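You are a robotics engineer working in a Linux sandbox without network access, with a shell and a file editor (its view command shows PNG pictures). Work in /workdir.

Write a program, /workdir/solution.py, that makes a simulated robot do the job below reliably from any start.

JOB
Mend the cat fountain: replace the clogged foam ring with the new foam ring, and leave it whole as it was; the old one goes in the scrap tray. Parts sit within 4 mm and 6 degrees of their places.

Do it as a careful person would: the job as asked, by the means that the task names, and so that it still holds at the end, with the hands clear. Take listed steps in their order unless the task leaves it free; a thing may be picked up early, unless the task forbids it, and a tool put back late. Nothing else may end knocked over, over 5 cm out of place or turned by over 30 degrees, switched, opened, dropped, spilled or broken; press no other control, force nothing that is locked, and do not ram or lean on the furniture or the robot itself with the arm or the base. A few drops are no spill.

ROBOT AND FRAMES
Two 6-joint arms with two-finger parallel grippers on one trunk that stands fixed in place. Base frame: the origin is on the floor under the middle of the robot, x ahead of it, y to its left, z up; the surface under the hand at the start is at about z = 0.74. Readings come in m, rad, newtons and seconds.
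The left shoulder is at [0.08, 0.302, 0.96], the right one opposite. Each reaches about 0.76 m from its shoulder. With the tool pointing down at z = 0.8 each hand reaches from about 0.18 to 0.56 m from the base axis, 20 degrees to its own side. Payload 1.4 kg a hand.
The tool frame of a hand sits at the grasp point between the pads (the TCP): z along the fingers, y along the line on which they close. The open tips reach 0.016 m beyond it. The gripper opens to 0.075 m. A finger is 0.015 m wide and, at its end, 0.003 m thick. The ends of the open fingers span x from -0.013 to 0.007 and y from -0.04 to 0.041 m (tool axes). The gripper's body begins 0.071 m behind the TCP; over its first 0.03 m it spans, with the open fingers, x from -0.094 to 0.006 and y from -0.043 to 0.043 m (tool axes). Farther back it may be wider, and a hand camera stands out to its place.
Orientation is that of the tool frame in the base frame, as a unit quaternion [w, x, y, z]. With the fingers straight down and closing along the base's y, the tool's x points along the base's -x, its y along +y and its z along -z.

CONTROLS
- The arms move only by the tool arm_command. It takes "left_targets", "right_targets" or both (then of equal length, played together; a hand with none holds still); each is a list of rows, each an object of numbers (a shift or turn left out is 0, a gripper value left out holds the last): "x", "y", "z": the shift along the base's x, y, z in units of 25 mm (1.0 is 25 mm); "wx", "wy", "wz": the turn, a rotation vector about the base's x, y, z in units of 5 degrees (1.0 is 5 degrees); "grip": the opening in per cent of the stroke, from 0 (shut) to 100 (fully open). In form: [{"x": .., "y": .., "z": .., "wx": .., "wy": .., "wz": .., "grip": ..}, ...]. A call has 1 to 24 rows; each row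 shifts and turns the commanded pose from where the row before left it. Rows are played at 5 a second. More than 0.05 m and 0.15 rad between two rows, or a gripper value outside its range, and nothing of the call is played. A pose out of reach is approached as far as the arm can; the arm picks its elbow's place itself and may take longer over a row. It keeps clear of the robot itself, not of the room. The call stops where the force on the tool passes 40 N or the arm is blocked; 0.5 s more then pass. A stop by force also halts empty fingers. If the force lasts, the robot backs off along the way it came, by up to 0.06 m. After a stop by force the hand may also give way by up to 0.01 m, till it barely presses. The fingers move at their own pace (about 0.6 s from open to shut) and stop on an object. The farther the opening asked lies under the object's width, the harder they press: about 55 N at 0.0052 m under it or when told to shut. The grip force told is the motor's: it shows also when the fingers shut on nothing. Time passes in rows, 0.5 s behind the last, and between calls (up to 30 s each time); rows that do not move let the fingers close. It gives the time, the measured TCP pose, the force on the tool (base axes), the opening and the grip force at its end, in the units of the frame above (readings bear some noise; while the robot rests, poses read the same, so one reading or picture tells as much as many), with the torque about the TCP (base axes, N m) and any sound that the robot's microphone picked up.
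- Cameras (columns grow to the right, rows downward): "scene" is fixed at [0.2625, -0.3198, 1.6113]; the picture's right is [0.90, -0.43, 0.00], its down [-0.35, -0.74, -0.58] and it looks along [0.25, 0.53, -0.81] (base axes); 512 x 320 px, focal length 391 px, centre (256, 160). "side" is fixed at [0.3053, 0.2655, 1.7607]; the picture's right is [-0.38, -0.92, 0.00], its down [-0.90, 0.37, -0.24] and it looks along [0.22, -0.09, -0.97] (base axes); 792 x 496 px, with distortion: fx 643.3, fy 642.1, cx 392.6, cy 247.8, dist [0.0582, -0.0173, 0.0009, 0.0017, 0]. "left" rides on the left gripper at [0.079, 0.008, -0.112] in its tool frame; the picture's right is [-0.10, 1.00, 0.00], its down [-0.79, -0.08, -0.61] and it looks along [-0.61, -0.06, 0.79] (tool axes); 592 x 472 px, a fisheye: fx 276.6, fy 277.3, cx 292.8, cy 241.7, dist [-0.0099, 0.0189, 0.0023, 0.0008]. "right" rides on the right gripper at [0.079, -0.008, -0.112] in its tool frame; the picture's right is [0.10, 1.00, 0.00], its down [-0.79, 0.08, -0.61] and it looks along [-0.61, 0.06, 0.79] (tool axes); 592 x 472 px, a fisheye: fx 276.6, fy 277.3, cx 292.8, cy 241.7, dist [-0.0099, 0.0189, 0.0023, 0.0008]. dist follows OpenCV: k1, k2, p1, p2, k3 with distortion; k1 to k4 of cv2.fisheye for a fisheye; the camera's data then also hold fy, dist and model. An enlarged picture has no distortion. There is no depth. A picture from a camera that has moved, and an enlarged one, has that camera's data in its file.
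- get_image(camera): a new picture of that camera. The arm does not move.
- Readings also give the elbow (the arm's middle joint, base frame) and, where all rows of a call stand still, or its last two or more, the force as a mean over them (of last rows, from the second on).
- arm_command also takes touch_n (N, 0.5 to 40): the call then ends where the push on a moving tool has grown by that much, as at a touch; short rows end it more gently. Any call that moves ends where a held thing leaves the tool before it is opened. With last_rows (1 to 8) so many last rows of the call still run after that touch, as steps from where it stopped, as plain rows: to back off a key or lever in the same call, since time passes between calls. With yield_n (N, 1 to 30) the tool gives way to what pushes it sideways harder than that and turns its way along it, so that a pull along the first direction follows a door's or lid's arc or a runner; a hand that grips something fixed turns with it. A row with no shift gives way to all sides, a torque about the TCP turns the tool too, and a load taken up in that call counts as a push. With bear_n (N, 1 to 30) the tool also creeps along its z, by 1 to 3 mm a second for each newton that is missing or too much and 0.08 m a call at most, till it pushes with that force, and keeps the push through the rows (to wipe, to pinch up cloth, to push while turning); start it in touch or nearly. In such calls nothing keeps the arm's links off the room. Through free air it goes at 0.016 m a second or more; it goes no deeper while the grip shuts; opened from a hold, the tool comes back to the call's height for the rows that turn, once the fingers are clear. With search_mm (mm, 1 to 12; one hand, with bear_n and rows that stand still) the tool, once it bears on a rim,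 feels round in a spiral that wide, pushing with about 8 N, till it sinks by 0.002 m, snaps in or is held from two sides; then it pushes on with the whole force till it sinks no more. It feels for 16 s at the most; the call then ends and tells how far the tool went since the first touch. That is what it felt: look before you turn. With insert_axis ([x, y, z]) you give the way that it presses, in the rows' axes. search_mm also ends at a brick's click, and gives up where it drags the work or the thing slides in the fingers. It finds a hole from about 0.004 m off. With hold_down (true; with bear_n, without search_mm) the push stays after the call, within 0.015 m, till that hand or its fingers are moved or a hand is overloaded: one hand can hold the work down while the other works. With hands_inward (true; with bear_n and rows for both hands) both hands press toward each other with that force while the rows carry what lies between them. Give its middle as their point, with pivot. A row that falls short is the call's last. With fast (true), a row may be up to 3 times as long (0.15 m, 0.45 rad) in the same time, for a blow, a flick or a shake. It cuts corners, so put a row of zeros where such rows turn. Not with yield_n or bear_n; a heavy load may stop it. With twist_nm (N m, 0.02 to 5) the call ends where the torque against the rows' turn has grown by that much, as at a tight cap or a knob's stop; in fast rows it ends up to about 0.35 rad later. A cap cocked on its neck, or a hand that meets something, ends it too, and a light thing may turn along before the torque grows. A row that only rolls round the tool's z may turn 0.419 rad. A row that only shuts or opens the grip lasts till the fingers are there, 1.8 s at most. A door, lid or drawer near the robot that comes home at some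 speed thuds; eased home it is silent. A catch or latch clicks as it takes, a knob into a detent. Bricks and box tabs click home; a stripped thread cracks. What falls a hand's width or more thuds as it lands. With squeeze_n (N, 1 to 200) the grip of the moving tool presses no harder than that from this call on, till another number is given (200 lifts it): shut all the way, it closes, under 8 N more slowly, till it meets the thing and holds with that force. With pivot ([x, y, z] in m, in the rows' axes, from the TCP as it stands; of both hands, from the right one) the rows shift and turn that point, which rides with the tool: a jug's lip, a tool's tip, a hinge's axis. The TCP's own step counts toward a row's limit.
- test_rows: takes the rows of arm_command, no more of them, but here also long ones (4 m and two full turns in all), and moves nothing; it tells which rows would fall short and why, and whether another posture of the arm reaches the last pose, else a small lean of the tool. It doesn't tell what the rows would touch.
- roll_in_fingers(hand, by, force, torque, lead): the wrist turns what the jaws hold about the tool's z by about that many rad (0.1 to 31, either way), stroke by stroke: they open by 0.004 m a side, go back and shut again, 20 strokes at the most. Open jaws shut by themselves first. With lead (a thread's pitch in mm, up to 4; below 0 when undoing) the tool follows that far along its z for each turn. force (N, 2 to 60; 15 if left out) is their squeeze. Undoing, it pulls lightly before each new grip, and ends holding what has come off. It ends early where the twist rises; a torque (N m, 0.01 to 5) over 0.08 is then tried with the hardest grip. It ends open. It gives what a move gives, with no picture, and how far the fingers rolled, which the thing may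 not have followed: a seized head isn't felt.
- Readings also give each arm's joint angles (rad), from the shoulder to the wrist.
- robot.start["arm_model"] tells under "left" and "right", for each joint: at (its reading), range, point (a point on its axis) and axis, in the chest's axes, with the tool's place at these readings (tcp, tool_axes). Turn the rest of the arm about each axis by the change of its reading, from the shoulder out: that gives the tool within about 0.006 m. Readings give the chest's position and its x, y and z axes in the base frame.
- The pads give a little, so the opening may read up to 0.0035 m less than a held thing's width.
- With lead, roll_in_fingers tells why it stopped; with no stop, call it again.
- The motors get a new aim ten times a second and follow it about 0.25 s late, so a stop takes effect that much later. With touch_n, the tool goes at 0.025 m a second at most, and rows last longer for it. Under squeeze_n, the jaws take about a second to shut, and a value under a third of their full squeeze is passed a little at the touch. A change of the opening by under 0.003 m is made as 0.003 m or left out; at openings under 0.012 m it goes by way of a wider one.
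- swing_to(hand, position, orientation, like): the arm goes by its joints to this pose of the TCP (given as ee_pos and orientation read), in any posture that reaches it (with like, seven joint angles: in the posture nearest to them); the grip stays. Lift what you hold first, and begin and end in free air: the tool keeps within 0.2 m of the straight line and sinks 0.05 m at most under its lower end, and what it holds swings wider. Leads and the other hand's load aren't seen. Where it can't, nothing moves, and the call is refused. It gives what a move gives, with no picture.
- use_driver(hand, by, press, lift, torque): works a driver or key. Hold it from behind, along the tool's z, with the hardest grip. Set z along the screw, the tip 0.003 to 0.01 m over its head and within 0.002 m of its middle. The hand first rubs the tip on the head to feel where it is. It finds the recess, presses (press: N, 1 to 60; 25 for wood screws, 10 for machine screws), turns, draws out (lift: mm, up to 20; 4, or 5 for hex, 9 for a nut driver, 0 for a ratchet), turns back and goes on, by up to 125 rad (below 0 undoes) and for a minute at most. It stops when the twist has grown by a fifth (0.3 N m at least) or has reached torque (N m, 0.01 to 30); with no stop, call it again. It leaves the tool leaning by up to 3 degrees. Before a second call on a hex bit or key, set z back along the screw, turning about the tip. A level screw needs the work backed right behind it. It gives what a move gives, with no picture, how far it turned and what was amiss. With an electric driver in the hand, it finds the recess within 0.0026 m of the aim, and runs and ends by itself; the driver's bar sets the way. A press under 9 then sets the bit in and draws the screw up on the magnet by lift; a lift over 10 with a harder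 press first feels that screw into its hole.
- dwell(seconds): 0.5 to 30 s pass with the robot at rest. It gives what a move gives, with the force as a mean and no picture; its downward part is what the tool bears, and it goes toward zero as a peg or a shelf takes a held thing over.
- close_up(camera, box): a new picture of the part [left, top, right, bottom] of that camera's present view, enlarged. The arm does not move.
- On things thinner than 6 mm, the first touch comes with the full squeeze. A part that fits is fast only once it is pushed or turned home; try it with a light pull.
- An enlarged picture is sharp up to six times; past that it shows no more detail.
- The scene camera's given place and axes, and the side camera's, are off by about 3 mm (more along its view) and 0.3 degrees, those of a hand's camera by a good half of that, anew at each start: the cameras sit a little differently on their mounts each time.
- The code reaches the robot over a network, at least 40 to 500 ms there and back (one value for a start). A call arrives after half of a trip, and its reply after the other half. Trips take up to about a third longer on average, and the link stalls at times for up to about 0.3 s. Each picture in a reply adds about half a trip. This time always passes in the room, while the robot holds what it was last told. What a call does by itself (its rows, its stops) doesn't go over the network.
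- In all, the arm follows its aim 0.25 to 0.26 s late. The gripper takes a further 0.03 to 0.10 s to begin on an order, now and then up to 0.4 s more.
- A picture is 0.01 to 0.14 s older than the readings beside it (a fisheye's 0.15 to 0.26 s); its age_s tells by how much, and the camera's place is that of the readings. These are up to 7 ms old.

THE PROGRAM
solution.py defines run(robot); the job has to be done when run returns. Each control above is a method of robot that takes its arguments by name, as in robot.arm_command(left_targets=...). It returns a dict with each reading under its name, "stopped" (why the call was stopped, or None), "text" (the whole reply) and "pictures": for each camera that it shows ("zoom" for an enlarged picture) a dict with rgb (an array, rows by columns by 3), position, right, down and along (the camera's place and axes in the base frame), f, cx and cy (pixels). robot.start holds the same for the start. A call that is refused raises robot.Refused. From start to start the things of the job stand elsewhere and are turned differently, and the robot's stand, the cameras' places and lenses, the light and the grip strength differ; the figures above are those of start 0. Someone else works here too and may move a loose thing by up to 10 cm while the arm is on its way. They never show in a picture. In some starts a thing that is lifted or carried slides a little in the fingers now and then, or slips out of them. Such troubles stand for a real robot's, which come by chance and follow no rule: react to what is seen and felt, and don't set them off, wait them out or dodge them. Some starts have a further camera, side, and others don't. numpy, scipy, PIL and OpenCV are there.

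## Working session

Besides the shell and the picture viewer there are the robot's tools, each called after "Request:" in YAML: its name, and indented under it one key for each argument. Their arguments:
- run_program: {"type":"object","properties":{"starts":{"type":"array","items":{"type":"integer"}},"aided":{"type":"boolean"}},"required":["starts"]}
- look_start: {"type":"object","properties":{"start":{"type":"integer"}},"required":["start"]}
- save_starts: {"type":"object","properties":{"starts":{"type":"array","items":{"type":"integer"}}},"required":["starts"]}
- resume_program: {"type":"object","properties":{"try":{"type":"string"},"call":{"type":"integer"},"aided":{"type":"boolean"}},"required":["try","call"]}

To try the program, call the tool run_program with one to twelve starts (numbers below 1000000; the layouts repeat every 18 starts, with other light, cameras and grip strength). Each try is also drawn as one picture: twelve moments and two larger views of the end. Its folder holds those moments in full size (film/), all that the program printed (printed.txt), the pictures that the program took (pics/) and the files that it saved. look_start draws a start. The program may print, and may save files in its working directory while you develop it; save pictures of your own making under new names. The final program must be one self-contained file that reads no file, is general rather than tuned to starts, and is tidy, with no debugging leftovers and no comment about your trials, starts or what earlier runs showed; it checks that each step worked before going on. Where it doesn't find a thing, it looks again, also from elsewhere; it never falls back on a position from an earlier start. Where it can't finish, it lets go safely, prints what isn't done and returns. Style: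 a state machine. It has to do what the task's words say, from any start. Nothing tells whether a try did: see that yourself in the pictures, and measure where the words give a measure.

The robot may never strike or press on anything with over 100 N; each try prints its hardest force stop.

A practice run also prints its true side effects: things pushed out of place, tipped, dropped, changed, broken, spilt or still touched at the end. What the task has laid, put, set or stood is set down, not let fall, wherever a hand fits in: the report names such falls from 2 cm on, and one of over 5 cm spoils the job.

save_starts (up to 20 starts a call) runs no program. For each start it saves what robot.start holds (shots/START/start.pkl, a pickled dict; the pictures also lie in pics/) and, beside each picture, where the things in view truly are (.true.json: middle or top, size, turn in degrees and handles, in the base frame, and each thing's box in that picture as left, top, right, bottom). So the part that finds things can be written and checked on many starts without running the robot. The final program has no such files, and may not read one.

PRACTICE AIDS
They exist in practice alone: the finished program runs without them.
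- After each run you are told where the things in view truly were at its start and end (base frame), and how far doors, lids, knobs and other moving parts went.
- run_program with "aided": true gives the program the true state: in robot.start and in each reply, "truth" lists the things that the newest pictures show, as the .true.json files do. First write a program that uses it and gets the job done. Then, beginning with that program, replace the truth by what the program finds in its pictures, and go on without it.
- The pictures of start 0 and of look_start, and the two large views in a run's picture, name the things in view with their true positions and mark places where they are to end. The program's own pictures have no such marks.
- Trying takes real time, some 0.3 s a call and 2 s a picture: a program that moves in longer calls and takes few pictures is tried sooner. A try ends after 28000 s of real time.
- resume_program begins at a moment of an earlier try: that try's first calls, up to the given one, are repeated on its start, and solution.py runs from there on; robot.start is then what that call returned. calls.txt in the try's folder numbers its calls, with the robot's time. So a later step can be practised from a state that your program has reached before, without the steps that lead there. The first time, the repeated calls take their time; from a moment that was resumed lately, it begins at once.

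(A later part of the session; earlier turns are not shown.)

View /workdir/pics/a.png

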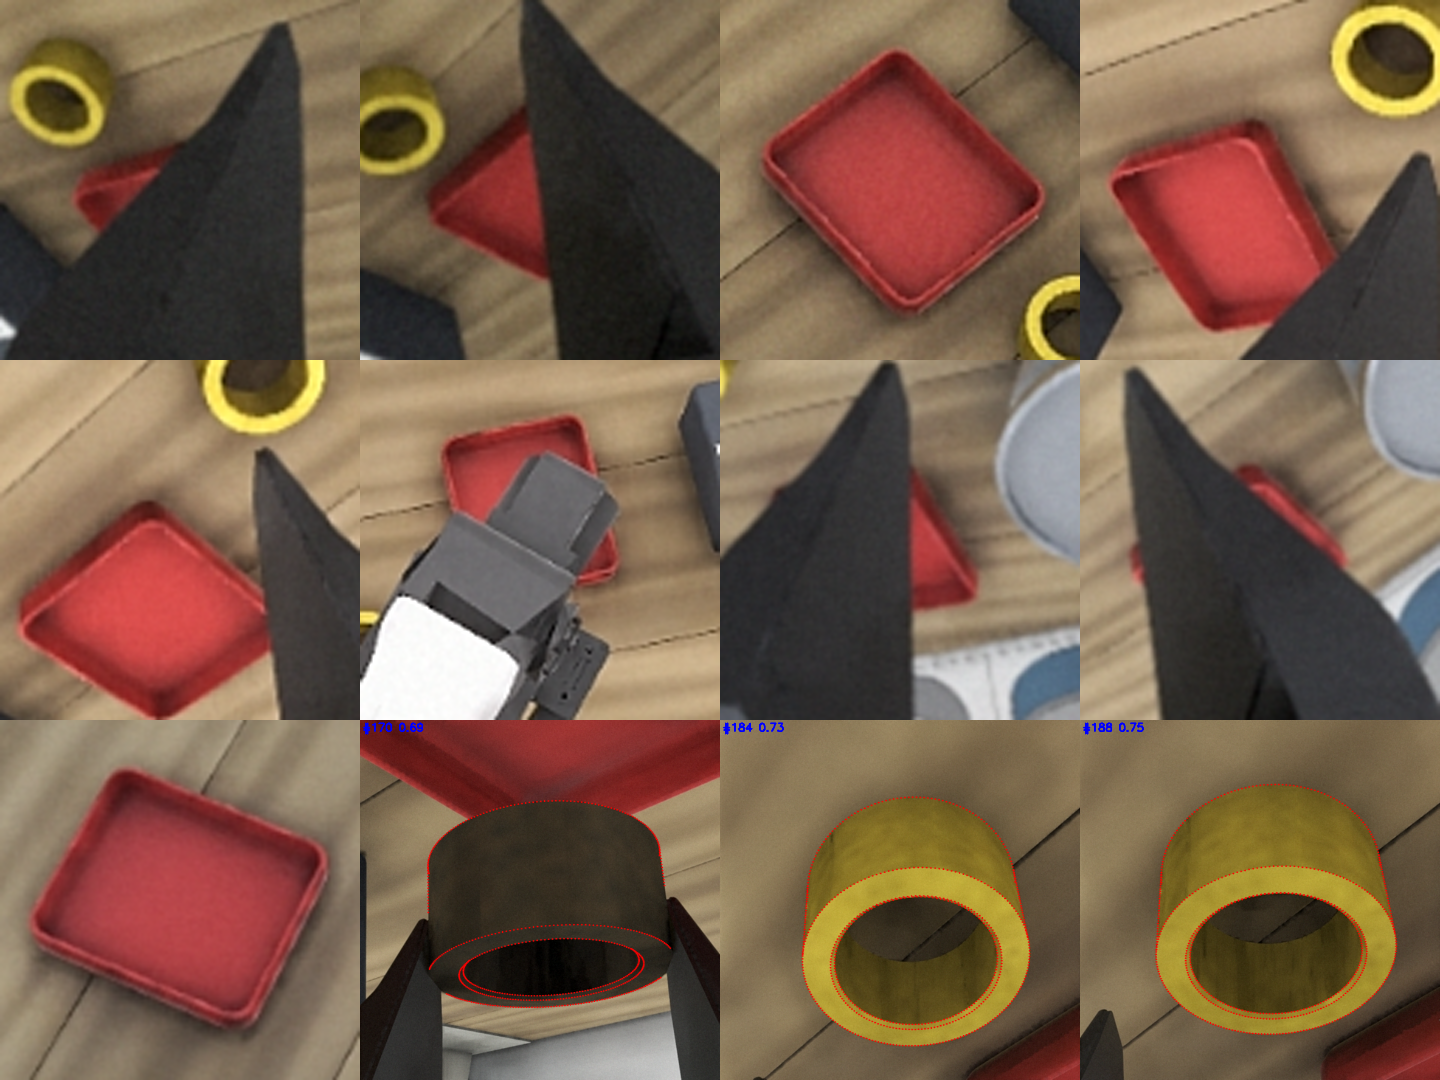

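```bash
cd /workdir && wc -l src/*.py dev/*.py && cat src/a_geom.py src/b_parts.py
```

```text
   114 src/a_geom.py
    91 src/b_parts.py
   257 src/c_view.py
   298 src/d_arm.py
   124 src/e_bench.py
   148 src/f_scene.py
   166 src/g_plan.py
   264 src/h_job.py
    52 dev/base0.py
    63 dev/cal2.py
    35 dev/calib.py
  1462 dev/clean.py
    22 dev/e1.py
    52 dev/e2.py
    51 dev/e3.py
    25 dev/e4.py
    54 dev/e5.py
    43 dev/e6.py
    40 dev/e7.py
    19 dev/e8.py
    26 dev/e9.py
     8 dev/edit.py
   114 dev/fit0.py
    29 dev/geo.py
   103 dev/lib.py
    50 dev/probe.py
     6 dev/show.py
    12 dev/t1.py
    16 dev/t10.py
     7 dev/t11.py
    13 dev/t2.py
    15 dev/t3.py
    39 dev/t4.py
    16 dev/t5.py
    38 dev/t6.py
    10 dev/t7.py
    18 dev/t8.py
     8 dev/t9.py
    39 dev/xlib.py
  3947 total
"""Replace the cat fountain's clogged foam ring.

The daisy, the top and the filter are lifted off the riser tube and parked on the bench, the old
ring goes into the scrap tray, and the new ring, the filter, the top and the daisy go back on.
All parts are round, so each is located by fitting its circular edges in a hand camera's picture.
The same fits calibrate the arm, whose readings are off by some degrees at each joint.
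"""
from collections import Counter
from copy import copy
from dataclasses import dataclass
from enum import Enum
from functools import cached_property

import cv2
import numpy as np
from scipy.spatial.transform import Rotation

UP = np.array([0.0, 0.0, 1.0])


# ---------------------------------------------------------------- geometry

def unit(v):
    v = np.asarray(v, float)
    return v / np.maximum(np.linalg.norm(v, axis=-1, keepdims=True), 1e-12)


def norm(v):
    return float(np.linalg.norm(v))


def turn(rotvec):
    return cv2.Rodrigues(np.array(rotvec, float))[0]


def rotvec(matrix):
    return Rotation.from_matrix(matrix).as_rotvec()


def angle_between(a, b):
    return float(np.arctan2(norm(np.cross(a, b)), np.dot(a, b)))


def align(a, b):
    """The smallest rotation that takes direction a to direction b."""
    return turn(unit(np.cross(a, b)) * angle_between(a, b))


def wrap(angle, period=2 * np.pi):
    return (angle + period / 2) % period - period / 2


def frame(rotation=np.eye(3), position=(0, 0, 0)):
    pose = np.eye(4)
    pose[:3, :3], pose[:3, 3] = rotation, position
    return pose


def inverse(pose):
    return frame(pose[:3, :3].T, -pose[:3, :3].T @ pose[:3, 3])


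def carry(pose, points):
    return np.asarray(points) @ pose[:3, :3].T + pose[:3, 3]


def shifted(pose, shift):
    return frame(position=shift) @ pose


def difference(first, last):
    """The shift and the rotation vector that lead from one pose to another."""
    return last[:3, 3] - first[:3, 3], rotvec(last[:3, :3] @ first[:3, :3].T)


def about(point, rotation):
    """A rotation about a point."""
    return frame(rotation, point - rotation @ point)


def attitude(heading, lean):
    """Tool axes with the fingers down, leant forward by lean, and the camera facing heading."""
    return turn(heading * UP) @ turn([0, -lean, 0]) @ np.diag([-1.0, 1.0, -1.0])


def heading_of(pose):
    return float(np.arctan2(-pose[0, 1], pose[1, 1]))


def bearing(v):
    return float(np.arctan2(v[1], v[0]))


def ahead(heading):
    return np.array([np.cos(heading), np.sin(heading), 0.0])


def upright(position, yaw=0.0):
    return frame(turn(yaw * UP), position)


def yaw_of(pose):
    return bearing(align(pose[:3, 2], UP) @ pose[:3, 0])


def tilt_of(pose):
    return angle_between(pose[:3, 2], UP)


def circle(radius, height, count):
    a = np.arange(count) * 2 * np.pi / count
    return np.c_[radius * np.cos(a), radius * np.sin(a), np.full(count, height)]


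# ---------------------------------------------------------------- the things of the job

@dataclass(frozen=True)
class Shape:
    """A round thing; all heights count from its foot."""
    circles: tuple  # sharp edges: (radius, height)
    walls: tuple  # cylinders that show an outline: (radius, foot, top)
    solids: tuple  # what blocks the view: (inner radius, outer radius, foot, top)
    petals: tuple = ()  # eight discs round the axis: (distance from the axis, radius, foot, top)

    @property
    def radius(self):
        return max(s[1] for s in self.solids)

    @property
    def height(self):
        return max(s[3] for s in self.solids)

    @property
    def middle(self):
        return self.height / 2 * UP


def stack(*layers):
    """One shape out of (shape, height of its foot) pairs."""
    return Shape(tuple((r, z + h) for s, h in layers for r, z in s.circles),
                 tuple((r, a + h, b + h) for s, h in layers for r, a, b in s.walls),
                 tuple((i, o, a + h, b + h) for s, h in layers for i, o, a, b in s.solids))


@dataclass(frozen=True)
class Part:
    name: str
    shape: Shape
    colour: str
    seat: float  # the height of its foot in the whole fountain
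    entry: float  # the height of its foot where it meets the tube or the pump
    play: float  # how far off centre it may be there
    hold: float  # how far over its foot it is gripped
    depth: float  # how far beyond the TCP the pads meet it
    width: float
    squeeze: float
    symmetry: float  # the turn after which it looks the same
    soft: bool = False  # the fingers close to its width only, so that it stays round


PETALS = 8
TUBE_TOP = 0.0985
BOWL = Shape(circles=((0.078, 0.0032), (0.085, 0.0603), (0.0807, 0.0618), (0.0734, 0.0094), (0.02, 0.0065),
                      (0.02, 0.0333), (0.0048, TUBE_TOP)),
             walls=((0.02, 0.0065, 0.0333), (0.006, 0.036, 0.097)),
             solids=((0, 0.077, 0.003, 0.006), (0.075, 0.078, 0.003, 0.03), (0.077, 0.081, 0.03, 0.055),
                     (0.0807, 0.085, 0.055, 0.0603), (0, 0.02, 0.006, 0.0333), (0, 0.006, 0, TUBE_TOP)))
RING_SHAPE = Shape(circles=((0.029, 0), (0.029, 0.028), (0.022, 0.028), (0.021, 0.027)), walls=((0.029, 0, 0.028),),
                   solids=((0.0215, 0.029, 0, 0.028),))
FILTER_SHAPE = Shape(circles=((0.058, 0), (0.058, 0.008), (0.0538, 0.0092), (0.017, 0.0092), (0.014, 0.0092),
                              (0.014, 0.022), (0.0064, 0.022)),
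                     walls=((0.014, 0.009, 0.022),), solids=((0, 0.058, 0, 0.008), (0, 0.014, 0, 0.022)))
TOP_SHAPE = Shape(circles=((0.086, 0.0006), (0.086, 0.0091), (0.0818, 0.0091), (0.0818, 0.003), (0.016, 0.0033),
                           (0.016, 0.0183), (0.0066, 0.0198)),
                  walls=((0.016, 0.0033, 0.0183),),
                  solids=((0, 0.086, 0.0006, 0.003), (0.0818, 0.086, 0.0006, 0.0091), (0, 0.016, 0, 0.0183),
                          (0, 0.0146, 0, 0.0198)))
DAISY_SHAPE = Shape(circles=((0.011, 0), (0.0108, 0.029)), walls=((0.011, 0, 0.02),),
                    solids=((0, 0.011, 0, 0.02), (0, 0.026, 0.0215, 0.028)), petals=(0.018, 0.009, 0.0203, 0.0285))

OLD_RING = Part('clogged ring', RING_SHAPE, 'dark', 0.006, 0.036, 0.004, 0.023, 0.01, 0.0575, 8, np.pi / 18)
NEW_RING = Part('new ring', RING_SHAPE, 'yellow', 0.006, 0.036, 0.004, 0.023, 0.01, 0.056, 200, np.pi / 18, soft=True)
FILTER = Part('filter', FILTER_SHAPE, 'grey', 0.036, TUBE_TOP, 0.0016, 0.0202, 0.01, 0.027, 40, np.pi / 3)
TOP = Part('top', TOP_SHAPE, 'grey', 0.062, TUBE_TOP, 0.0016, 0.0147, 0.01, 0.0325, 50, np.pi / 18)
DAISY = Part('daisy', DAISY_SHAPE, 'grey', 0.082, TUBE_TOP, 0.0016, 0.0245, 0.005, 0.055, 15, 2 * np.pi / PETALS)
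AS_FOUND = (OLD_RING, FILTER, TOP, DAISY)
MENDED = (NEW_RING, FILTER, TOP, DAISY)

TRAY = 'scrap tray'
TRAY_SIZE = np.array([0.11, 0.13])
TRAY_HEIGHT, TRAY_FLOOR = 0.025, 0.004

FULL_OPENING = 0.075
FINGERTIP = np.array([0, 0, 0.016])
HAND_BALLS = np.array(  # x, y, z in the tool frame, and radius: fingers, body, wrist and camera
    [[x, side * y, z, r] for side in (1, -1) for x, y, z, r in (
        (-1, 40, 8, 8), (-8, 44, -15, 15), (-16, 48, -42, 22), (-22, 38, -85, 34), (-66, 20, -92, 30))]
    + [[-44, 0, -150, 42], [-44, 0, -220, 50], [38, 0, -115, 20], [79, 0, -112, 27]]) / 1000
FINGER_OUTLINE = (
    np.array([[6, 41.5, 9], [6, 43.1, 0], [6, 44.8, -10], [6, 46.4, -15], [6, 48.6, -20], [6, 52.7, -30],
              [6, 56.8, -40]]) / 1000,
    np.array([[-8, 37.5, 12], [-13.9, 37.5, 4], [-17.3, 37.5, 0], [-24.1, 37.5, -10], [-29.1, 37.5, -20],
              [-35.6, 37.5, -30]]) / 1000)
```

```bash
cd /workdir && cat src/c_view.py src/d_arm.py
```

```text
# ---------------------------------------------------------------- pictures and edge fitting

class View:
    """A picture, its lens and the camera's pose in the base frame."""

    def __init__(self, picture):
        self.lens = {k: v for k, v in picture.items() if k != 'rgb'}
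        self.rgb = np.ascontiguousarray(picture['rgb'])
        u, _, vt = np.linalg.svd(np.array([picture[k] for k in ('right', 'down', 'along')], float).T)
        self.pose = frame(u @ vt, picture['position'])
        self.height, self.width = self.rgb.shape[:2]
        self.lab = cv2.GaussianBlur(cv2.cvtColor(self.rgb.astype(np.float32) / 255, cv2.COLOR_RGB2Lab), (0, 0), 1.0)
        self.gx = cv2.Sobel(self.lab, cv2.CV_32F, 1, 0, scale=1 / 8)
        self.gy = cv2.Sobel(self.lab, cv2.CV_32F, 0, 1, scale=1 / 8)
        self.screens = []

    @property
    def eye(self):
        return self.pose[:3, 3]

    def project(self, points):
        return project(self.lens, self.pose, points)

    def inside(self, pixels, margin=4):
        return np.all((pixels > margin) & (pixels < np.array([self.width, self.height]) - 1 - margin), axis=-1)

    def sees(self, points):
        """Which points lie in the picture, with no known thing in front of them."""
        seen = self.inside(self.project(points))
        for screen in self.screens:
            seen &= ~screen(points, self.eye)
        return seen

    def edge_strength(self, pixels, normals, offsets):
        """The colour step along each normal, at each offset from each pixel."""
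        tangents = np.c_[normals[:, 1], -normals[:, 0]]
        across = along = 0
        for k in (-2, 0, 2):
            at = pixels[:, None] + offsets[None, :, None] * normals[:, None] + k * tangents[:, None]
            gx, gy = sample(self.gx, at), sample(self.gy, at)
            across = across + gx * normals[:, 0, None, None] + gy * normals[:, 1, None, None]
            along = along + gx * tangents[:, 0, None, None] + gy * tangents[:, 1, None, None]
        return np.maximum(np.linalg.norm(across, axis=2) - np.linalg.norm(along, axis=2), 0) / 3

    def nearest_edges(self, pixels, normals, width):
        """For each pixel the offset to the likeliest edge within width, and its clarity (0 to 1)."""
        offsets = np.arange(-width - 1, width + 1.01, 0.5)
        s = self.edge_strength(pixels, normals, offsets)
        middle = s[:, 1:-1]
        clarity = ((middle > s[:, :-2]) & (middle >= s[:, 2:])) * middle / (middle + 1.0)
        j = (clarity * np.exp(-0.5 * (offsets[1:-1] / (0.7 * width)) ** 2)).argmax(1)
        i = np.arange(len(j))
        bend = np.minimum(s[i, j] - 2 * s[i, j + 1] + s[i, j + 2], -1e-6)
        return offsets[j + 1] + np.clip(0.25 * (s[i, j] - s[i, j + 2]) / bend, -0.25, 0.25), clarity[i, j]

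    @cached_property
    def oriented_edges(self):
        """Half-size maps of edge clarity, one for each of twelve directions."""
        maps = []
        for a in np.arange(12) * np.pi / 12:
            c, s = np.float32(np.cos(a)), np.float32(np.sin(a))
            g = np.linalg.norm(self.gx * c + self.gy * s, axis=2)
            g = np.maximum(g - 1.5 * np.linalg.norm(self.gy * c - self.gx * s, axis=2), 0)
            maps.append(cv2.dilate(g / (g + 1), np.ones((3, 3)))[::2, ::2])
        return maps


def project(lens, pose, points):
    """Pixel indices (column, row) of base-frame points."""
    p = (np.atleast_2d(points) - pose[:3, 3]) @ pose[:3, :3]
    if lens.get('model') == 'fisheye':
        r = np.hypot(p[:, 0], p[:, 1])
        theta = np.arctan2(r, p[:, 2])
        gain = theta * np.polyval(np.r_[np.asarray(lens['dist'])[::-1], 1], theta ** 2) / np.maximum(r, 1e-12)
        x, y = p[:, 0] * gain, p[:, 1] * gain
    else:
        depth = np.maximum(p[:, 2], 1e-4)
        x, y = p[:, 0] / depth, p[:, 1] / depth
        if 'dist' in lens:
            k1, k2, p1, p2, k3 = lens['dist']
            r2 = np.minimum(x * x + y * y, 1.5)
            gain = 1 + r2 * (k1 + r2 * (k2 + r2 * k3))
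            x, y = x * gain + 2 * p1 * x * y + p2 * (r2 + 2 * x * x), y * gain + p1 * (r2 + 2 * y * y) + 2 * p2 * x * y
    return np.c_[lens['cx'] - 0.5 + lens['f'] * x, lens['cy'] - 0.5 + lens.get('fy', lens['f']) * y]


def sample(image, pixels):
    pixels = np.clip(pixels, -9, 9999).astype(np.float32)
    return cv2.remap(image, pixels[..., 0], pixels[..., 1], cv2.INTER_LINEAR, borderMode=cv2.BORDER_CONSTANT)


def behind_solids(solids, points, eye, skin=3e-4):
    """Which points are hidden from the eye by hollow cylinders that stand on the z axis."""
    ray = eye - points
    rise = np.where(abs(ray[:, 2]) < 1e-9, 1e-9, ray[:, 2])
    nearest = -(points[:, :2] * ray[:, :2]).sum(1) / ((ray[:, :2] ** 2).sum(1) + 1e-12)
    hidden = np.zeros(len(points), bool)
    for inner, outer, foot, top in solids:
        a, b = (foot + skin - points[:, 2]) / rise, (top - skin - points[:, 2]) / rise
        first, last = np.maximum(np.minimum(a, b), 0), np.minimum(np.maximum(a, b), 1)
        r0, r1, least = (np.linalg.norm(points[:, :2] + t[:, None] * ray[:, :2], axis=1)
                         for t in (first, last, np.clip(nearest, first, last)))
        hidden |= (last > first) & (least < outer - skin) & (np.maximum(r0, r1) > inner + skin)
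    return hidden


def shape_screen(shape, pose, skin=-0.001):
    """A test for what a shape hides."""
    back = inverse(pose)
    return lambda points, eye: behind_solids(shape.solids, carry(back, points), carry(back, eye), skin)


def gripper_screen(tool, opening):
    """A test for what the fingers and the gripper's body hide."""
    half, back = opening / 2, inverse(tool)
    hulls = [np.array([[1, 0, 0, 0.008], [0, 0, 1, 0.018], [-1, 0, 0.72, 0.019], [0, -side, 0, 0.001 - half],
                       [0, side, 0.33, half + 0.0105], [0, 0, -1, 0.08]]) for side in (1, -1)]
    hulls.append(np.array([[1, 0, 0, 0.01], [-1, 0, 0, 0.1], [0, 1, 0, 0.06], [0, -1, 0, 0.06],
                           [0, 0, 1, -0.052], [0, 0, -1, 0.25]]))

    def hides(points, eye):
        points = carry(back, points)
        ray = carry(back, eye) - points
        hidden = np.zeros(len(points), bool)
        for hull in hulls:
            slope = ray @ hull[:, :3].T
            t = (hull[:, 3] - points @ hull[:, :3].T) / np.where(abs(slope) < 1e-12, 1e-12, slope)
            hidden |= np.where(slope < 0, t, 0).max(1).clip(0) < np.where(slope >= 0, t, 1).min(1).clip(None, 1)
        return hidden
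    return hides


def outline(view, shape, pose, spacing=5):
    """The shape's visible edge points: their places, their pixels and their normals in the picture."""
    eye = carry(inverse(pose), view.eye)
    step = spacing * norm(eye) / view.lens['f']
    points, tangents = [], []
    for radius, height in shape.circles:
        points.append(circle(radius, height, int(np.clip(2 * np.pi * radius / step, 20, 400))))
        tangents.append(np.cross(UP, points[-1]) / radius)
    for radius, foot, top in shape.walls:
        if norm(eye[:2]) > 1.1 * radius:
            count = max(2, int((top - foot) / step))
            z = foot + (top - foot) * (np.arange(count) + 0.5) / count
            for a in bearing(eye) + np.array([1, -1]) * np.arccos(radius / norm(eye[:2])):
                points.append(np.c_[0 * z + radius * np.cos(a), 0 * z + radius * np.sin(a), z])
                tangents.append(np.tile(UP, (count, 1)))
    if shape.petals:
        distance, radius, foot, top = shape.petals
        angles = np.linspace(-1, 1, max(3, int(2 * radius / step)))
        for way in circle(1, 0, PETALS):
            outward = np.outer(np.cos(angles), way) + np.outer(np.sin(angles), np.cross(UP, way))
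            rim = distance * way + radius * outward
            near = ((eye - rim) * outward).sum(1) > 0
            points += [rim + top * UP, rim[near] + foot * UP]
            tangents += [np.cross(UP, outward), np.cross(UP, outward[near])]
    points, tangents = np.vstack(points), np.vstack(tangents) @ pose[:3, :3].T
    seen = ~behind_solids(shape.solids, points, eye)
    points = carry(pose, points)
    seen &= view.sees(points)
    return (points[seen],) + pixel_normals(view, points[seen], tangents[seen])


def pixel_normals(view, points, tangents):
    pixels = view.project(points)
    along = unit(view.project(points + 1e-4 * tangents) - pixels)
    return pixels, np.c_[-along[:, 1], along[:, 0]]


def robust_step(view, points, pixels, normals, motions, width, prior, pull):
    """The mix of the motions that best lays the points on edges; also the match's score and weight."""
    offset, clarity = view.nearest_edges(pixels, normals, width)
    slope = np.stack([((view.project(points + 1e-5 * m) - pixels) * normals).sum(1) / 1e-5 for m in motions], 1)
    step = np.zeros(len(motions))
    for scale in (width / 2, width / 3, width / 4, width / 4):
        weight = 0.5 * (clarity / (1 + ((offset - slope @ step) / scale) ** 2)) ** 2
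        information = slope.T @ (weight[:, None] * slope)
        step = np.linalg.solve(information + prior, slope.T @ (weight * offset) + prior @ pull)
    return step, float(np.mean(clarity * np.exp(-0.5 * (offset - slope @ step) ** 2))), information


@dataclass
class Fit:
    pose: np.ndarray
    score: float = 0.0
    points: int = 0
    information: np.ndarray = None


def refine(view, shape, pose, expected, slack, widths=(6, 4, 3, 2, 2)):
    """Slide and tilt a pose onto the picture's edges; slack is how far (m, m, m, rad) it may be from expected."""
    prior = np.diag(np.r_[slack, slack[3], 0.3] ** -2.0)
    for width in widths:
        points, pixels, normals = outline(view, shape, pose)
        if len(points) < 15:
            return Fit(pose)
        centre = pose[:3, 3]
        axes = np.vstack([unit(expected[:3, :2].T), pose[:3, 2] * bool(shape.petals)])
        motions = [*np.eye(3), *(np.cross(axis, points - centre) for axis in axes)]
        pull = np.r_[expected[:3, 3] - centre, axes[:2] @ np.cross(pose[:3, 2], expected[:3, 2]), 0]
        step, score, information = robust_step(view, points, pixels, normals, motions, width, prior, pull)
        pose = shifted(about(centre, turn(step[3:] @ axes)) @ pose, step[:3])
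    return Fit(pose, score, len(points), information[:5, :5])


def candidates(view, shape, pose, reach, scales):
    """Poses near the given one, by sliding the shape's outline over the picture by up to reach (m)."""
    ray = carry(pose, shape.middle) - view.eye
    span = int(np.clip(reach * view.lens['f'] / norm(ray) / 2, 2, 90))
    maps = [np.pad(m, span + 1) for m in view.oriented_edges]
    found = []
    for scale in scales:
        trial = shifted(pose, (scale - 1) * ray)
        _, pixels, normals = outline(view, shape, trial)
        if len(pixels) < 15:
            continue
        votes = np.zeros((2 * span + 1, 2 * span + 1), np.float32)
        directions = np.round(np.arctan2(normals[:, 1], normals[:, 0]) / np.pi * 12).astype(int) % 12
        for (x, y), direction in zip(np.round(pixels / 2).astype(int) + 1, directions):
            votes += maps[direction][y:y + 2 * span + 1, x:x + 2 * span + 1]
        centre = view.eye + scale * ray
        slope = (view.project(centre + 1e-5 * np.cross(np.eye(3), scale * ray)) - view.project(centre)).T / 1e-5
        peaks = sorted(zip(*np.nonzero(votes == cv2.dilate(votes, np.ones((5, 5))))), key=lambda p: -votes[p])
        for y, x in peaks[:2]:
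            swing = turn(np.linalg.pinv(slope, 1e-3) @ (2 * np.array([x - span, y - span])))
            found.append((votes[y, x] / len(pixels), about(view.eye, swing) @ trial))
    return [pose for _, pose in sorted(found, key=lambda f: -f[0])[:5]]


def locate(view, shape, expected, reach, slack):
    """The best fit of a shape within reach of where it is expected."""
    spread = min(2.5 * slack[2] / norm(expected[:3, 3] - view.eye), 0.09)
    scales = 1 + np.arange(-int(spread / 0.022), int(spread / 0.022) + 1) * 0.022
    starts = [expected] + candidates(view, shape, expected, reach, scales)
    if shape.petals:
        starts = [start @ frame(turn(k * 2 * np.pi / PETALS / 4 * UP)) for start in starts[:4] for k in (0, -1, 1, 2)]
    return max((refine(view, shape, start, expected, slack) for start in starts), key=lambda fit: fit.score)


def finger_offset(view, tool):
    """How far, in tool axes, the hand camera sits from its given place, from the open fingers' outline."""
    edges = [np.linspace(a, b, 5, endpoint=False) * [1, side, 1]
             for line in FINGER_OUTLINE for a, b in zip(line[:-1], line[1:]) for side in (1, -1)]
    points = carry(tool, np.vstack(edges))
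    tangents = np.vstack([np.tile(unit(e[1] - e[0]), (len(e), 1)) for e in edges]) @ tool[:3, :3].T
    best = (0.0, np.zeros(3))
    for start in np.vstack([np.zeros(3), 0.003 * np.eye(3), -0.003 * np.eye(3)]):
        shift = start
        for width in (8, 5, 3, 2, 2):
            pixels, normals = pixel_normals(view, points + shift, tangents)
            step, score, _ = robust_step(view, points + shift, pixels, normals, np.eye(3), width,
                                         np.eye(3) / 0.003 ** 2, -shift)
            shift = shift + step
        best = max(best, (score, -shift @ tool[:3, :3]), key=lambda b: b[0])
    return best


# ---------------------------------------------------------------- the arms

JOINTS = [0, 1, 3, 4, 5, 6]
STIFFNESS = np.array([80.0, 80, 80, 10, 10, 10])  # N m per rad
STICTION = 0.013  # how far a command runs ahead before the tool changes from rising to sinking


class Trouble(Exception):
    """A step did not go as it should."""


class Missing(Trouble):
    """A thing is not where it was."""

    def __init__(self, thing):
        super().__init__(f'the {getattr(thing, "name", thing)} is not where it was')
        self.thing = thing


class Link:
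    """The robot, its latest readings and the sounds it has heard."""

    def __init__(self, robot):
        self.robot = robot
        self.readings = dict(robot.start)
        self.sounds = ''

    def call(self, name, **arguments):
        reply = getattr(self.robot, name)(**arguments)
        self.readings.update(reply)
        self.sounds += ''.join(line for line in reply['text'].splitlines() if line.startswith('heard'))
        return reply


class Arm:
    """One arm. Poses are true ones: the readings, corrected by the calibrated joint errors."""

    def __init__(self, link, side):
        self.link, self.side = link, side
        start = link.robot.start
        model = start['arm_model'][side]
        chest = frame(np.array(start['chest axes'], float).T, start['chest position'])
        self.axes = unit(np.array(model['axis'])[JOINTS]) @ chest[:3, :3].T
        self.points = carry(chest, np.array(model['point'])[JOINTS])
        self.rest = np.array(model['at'])[JOINTS]
        self.limits = np.array(model['range'])[JOINTS].T
        self.tool_at_rest = chest @ frame(Rotation.from_matrix(np.array(model['tool_axes']).T).as_matrix(), model['tcp'])
        self.shoulder = self.points[0]
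        self.span = np.linalg.norm(np.diff(self.points[1:5], axis=0), axis=1).sum()
        self.wrist = carry(inverse(self.tool_at_rest), self.points[4])
        self.errors = np.zeros(9)  # six joint offsets, and the sag of the three joints that bear weight
        self.lens = {k: v for k, v in start['pictures'][side].items() if k != 'rgb'}
        first = View(start['pictures'][side])
        self.mount = inverse(self.read_pose) @ first.pose
        score, offset = finger_offset(first, self.read_pose)
        self.mount_error = offset if score > 0.5 else np.zeros(3)

    def reading(self, name):
        return self.link.readings[f'{self.side}_{name}']

    @property
    def joints(self):
        return np.array(self.reading('joint angles'))[JOINTS]

    @property
    def opening(self):
        return self.reading('opening')

    @property
    def push(self):
        """How hard the tool pushes down, friction included."""
        return self.reading('ft_force')[2]

    @property
    def read_pose(self):
        w, x, y, z = self.reading('orientation')
        return frame(Rotation.from_quat([x, y, z, w]).as_matrix(), self.reading('ee_pos'))

    @property
    def pose(self):
        return self.correction(self.joints) @ self.read_pose

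    def chain(self, joints):
        """The tool's pose and each joint's axis and place."""
        pose, axes, points = np.eye(4), [], []
        for axis, point, angle in zip(self.axes, self.points, joints - self.rest):
            axes.append(pose[:3, :3] @ axis)
            points.append(carry(pose, point))
            pose = pose @ about(point, turn(axis * angle))
        return pose @ self.tool_at_rest, np.array(axes), np.array(points)

    def correction(self, joints, errors=None):
        """The motion from the tool's read pose to its true one."""
        errors = self.errors if errors is None else errors
        tool, axes, points = self.chain(joints)
        hand = carry(tool, [-0.044, 0, -0.13])
        masses = np.array([(points[1] + points[2]) / 2, (points[2] + points[3]) / 2, hand])
        angles = errors[:6].copy()
        for k in range(3):
            load = np.cross(masses[k:] - points[k + 1], -UP).sum(0) @ axes[k + 1]
            angles[k + 1] += errors[6 + k] * load
        return self.chain(joints + angles)[0] @ inverse(tool)

    def solve(self, pose, seed=None):
        """Joint angles for a read pose, and whether they reach it."""
        joints = self.joints if seed is None else seed
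        for _ in range(40):
            tool, axes, points = self.chain(joints)
            miss = np.r_[pose[:3, 3] - tool[:3, 3], 0.3 * rotvec(pose[:3, :3] @ tool[:3, :3].T)]
            if norm(miss) < 1e-4:
                return joints, True
            slope = np.c_[np.cross(axes, tool[:3, 3] - points), 0.3 * axes].T
            step = np.linalg.solve(slope.T @ slope + 1e-5 * np.eye(6), slope.T @ miss)
            joints = np.clip(joints + step / max(1, 2.5 * abs(step).max()), *self.limits)
        return joints, False

    def to_read(self, pose):
        """What the readings show when the tool truly is at this pose."""
        joints = self.joints
        for _ in range(2):
            joints, _ = self.solve(inverse(self.correction(joints)) @ pose, joints)
        return inverse(self.correction(joints)) @ pose

    def heading_to(self, point):
        return bearing(point[:2] - self.shoulder[:2])

    def reaches(self, pose, spare):
        """Whether the arm gets to a pose, and spare (m) beyond it, well within its joints' ranges."""
        heading = self.heading_to(pose[:3, 3])
        if norm(carry(pose, self.wrist) - self.points[1]) > self.span + 0.05:
            return False
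        joints = np.array([-heading, 0.5, 1.5, 0.7, np.pi / 2, 0])
        for trial in (pose, shifted(pose, spare * ahead(heading))):
            joints, reached = self.solve(inverse(self.correction(joints)) @ trial, joints)
            if not reached or np.any(joints < self.limits[0] + 0.1) or np.any(joints > self.limits[1] - 0.1):
                return False
        return True

    def play(self, rows, **options):
        """Play rows of (shift, rotation vector)."""
        rows = [dict(zip(('x', 'y', 'z', 'wx', 'wy', 'wz'), map(float, np.r_[shift / 0.025, np.degrees(spin) / 5])))
                for shift, spin in rows]
        for first in range(0, len(rows), 24):
            reply = self.link.call('arm_command', **{f'{self.side}_targets': rows[first:first + 24]}, **options)
            if reply['stopped']:
                raise Trouble(reply['stopped'])

    def move(self, *waypoints, step=0.03):
        """Go through the waypoints in straight lines."""
        poses = [self.read_pose, *map(self.to_read, waypoints)]
        self.play([row for a, b in zip(poses, poses[1:]) for row in rows_between(a, b, step)])

    def settle(self, pose, tolerance, tries=8):
        """Go to a pose and work off what the soft joints leave; height and tilt count for less."""
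        for _ in range(tries):
            shift, spin = difference(self.pose, pose)
            if max(norm(shift[:2]), abs(shift[2]) / 2, norm(spin) * 0.07) < tolerance:
                return True
            self.move(pose)
        return False

    def lower(self, pose, step, patience=0.01):
        """Sink along the plumb line through a pose, down to it or lightly onto what is in the way.

        The tool counts as held up once its command has run patience (m) ahead. Gives the height that is left.
        """
        left, lead, slack = self.pose[2, 3] - pose[2, 3], np.zeros((2, 3)), STICTION
        while left > 0.0007:
            if -lead[0, 2] > patience + slack:
                self.play([-lead / 2] * 2)
                break
            aim = shifted(pose, max(left - step, min(left - 0.003, 0)) * UP)
            asked = self.pose[2, 3] - aim[2, 3]
            self.move(aim)
            left, behind = self.pose[2, 3] - pose[2, 3], np.array(difference(self.pose, aim))
            lead, slack = (lead + behind, slack) if -behind[0, 2] > 0.4 * asked else (0 * lead, 0)
        return left

    def lift(self, height, step=0.01):
        """Rise along the plumb line, unless something holds the tool down."""
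        start, risen, lead = self.pose, 0, 0
        while risen < height - 0.003:
            if lead > STICTION + 0.03 or -self.push > 12:
                raise Trouble('something holds the hand down')
            aim = min(risen + step, height + 0.002)
            self.move(shifted(start, aim * UP))
            risen = self.pose[2, 3] - start[2, 3]
            lead += aim - risen

    def bent(self, joints, force, moment=np.zeros(3), point=np.zeros(3)):
        """The pose to command so that the joints bear this load at a point of the tool."""
        tool, axes, points = self.chain(joints)
        return self.chain(joints + (np.cross(axes, carry(tool, point) - points) @ force + axes @ moment) / STIFFNESS)[0]

    def relax(self):
        """Stop pushing on whatever the tool touches."""
        load = self.bent(self.joints, np.array(self.reading('ft_force')), np.array(self.reading('moment')))
        self.play(rows_between(self.chain(self.joints)[0], load, 0.03))

    def grip(self, opening, **options):
        row = {'grip': float(np.clip(100 * opening / FULL_OPENING, 0, 100))}
        self.link.call('arm_command', **{f'{self.side}_targets': [row]}, **options)

    def shoot(self, tool='get_image', key=None, **arguments):
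        picture = self.link.call(tool, camera=self.side, **arguments)['pictures'][key or self.side]
        return Shot(self, View(picture), self.joints, self.read_pose, self.opening)

    def close_up(self, points, margin):
        """An enlarged picture of these points and margin (m) around them."""
        camera = self.pose @ self.mount
        pixels = project(self.lens, camera, points)
        pad = margin * self.lens['f'] / norm(points.mean(0) - camera[:3, 3])
        middle, half = (pixels.min(0) + pixels.max(0)) / 2, np.clip(np.ptp(pixels, axis=0).max() / 2 + pad, 55, 170)
        size = 2 * np.array([self.lens['cx'], self.lens['cy']]) - 16
        low = np.clip(middle - half, 0, size - 2 * half)
        return self.shoot('close_up', 'zoom', box=[int(v) for v in (*low, *(low + 2 * half))])


def rows_between(first, last, step):
    shift, spin = difference(first, last)
    count = int(np.ceil(max(norm(shift) / step, norm(spin) / 0.1, 1)))
    return [(shift / count, spin / count)] * count


@dataclass
class Shot:
    """A hand camera's picture, with the readings it was taken at."""
    arm: Arm
    as_read: View
    joints: np.ndarray
    read_pose: np.ndarray
    opening: float

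    @property
    def view(self):
        """The picture, placed by the arm's present calibration."""
        correction = self.arm.correction(self.joints)
        tool, view = correction @ self.read_pose, copy(self.as_read)
        view.pose = shifted(correction @ view.pose, tool[:3, :3] @ self.arm.mount_error)
        view.screens = [gripper_screen(tool, self.opening)]
        return view


class Calibration:
    """A Kalman filter over both arms' joint errors, the bench's height and the places of the things."""

    def __init__(self, arms, names, bench):
        self.arms = arms
        self.slots = {name: slice(19 + 2 * i, 21 + 2 * i) for i, name in enumerate(names)}
        arm_spread = np.r_[np.radians([0.7, 1.0, 1.0, 3.0, 2.0, 4.0]), 0.015, 0.02, 0.05]
        self.state = np.r_[np.zeros(18), bench, np.zeros(2 * len(names))]
        self.covariance = np.diag(np.r_[arm_spread, arm_spread, 0.003, np.ones(2 * len(names))] ** 2)

    @property
    def bench(self):
        return float(self.state[18])

    def place(self, name):
        return np.r_[self.state[self.slots[name]], self.bench]

    def set_place(self, name, place, spread):
        slot = self.slots[name]
        self.state[slot] = place[:2]
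        self.covariance[slot, :] = self.covariance[:, slot] = 0
        self.covariance[slot, slot] = spread ** 2 * np.eye(2)

    def update(self, shot, name, fit):
        """Learn from a fit of a thing that stands on the bench; gives whether it was credible, and its pose."""
        arm, joints = shot.arm, shot.joints
        own = slice(9 * self.arms.index(arm), 9 * self.arms.index(arm) + 9)
        self.covariance[self.slots[name], self.slots[name]] += 0.0005 ** 2 * np.eye(2)
        as_read = inverse(arm.correction(joints)) @ fit.pose

        def mismatch(state):
            pose = arm.correction(joints, state[own]) @ as_read
            return np.r_[pose[:3, 3] - np.r_[state[self.slots[name]], state[18]], -pose[1, 2], pose[0, 2]]

        noise = 4 * np.linalg.inv(fit.information + np.diag([1e3] * 3 + [30] * 2))
        noise += np.diag([0.001, 0.001, 0.001, 0.005, 0.005]) ** 2
        used = np.r_[own, 18, self.slots[name]]
        state = self.state
        for _ in range(2):
            miss = mismatch(state)
            slope = np.zeros((5, len(state)))
            for i in used:
                slope[:, i] = (mismatch(state + 1e-6 * (np.arange(len(state)) == i)) - miss) / 1e-6
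            spread = slope @ self.covariance @ slope.T + noise
            gain = self.covariance @ slope.T @ np.linalg.inv(spread)
            surprise = miss + slope @ (self.state - state)
            state = self.state - gain @ surprise
        credible = surprise @ np.linalg.solve(spread, surprise) < 6 ** 2
        if credible:
            self.state, self.covariance = state, self.covariance - gain @ spread @ gain.T
            for i, each in enumerate(self.arms):
                each.errors = state[9 * i:9 * i + 9]
        return credible, arm.correction(joints) @ as_read
```

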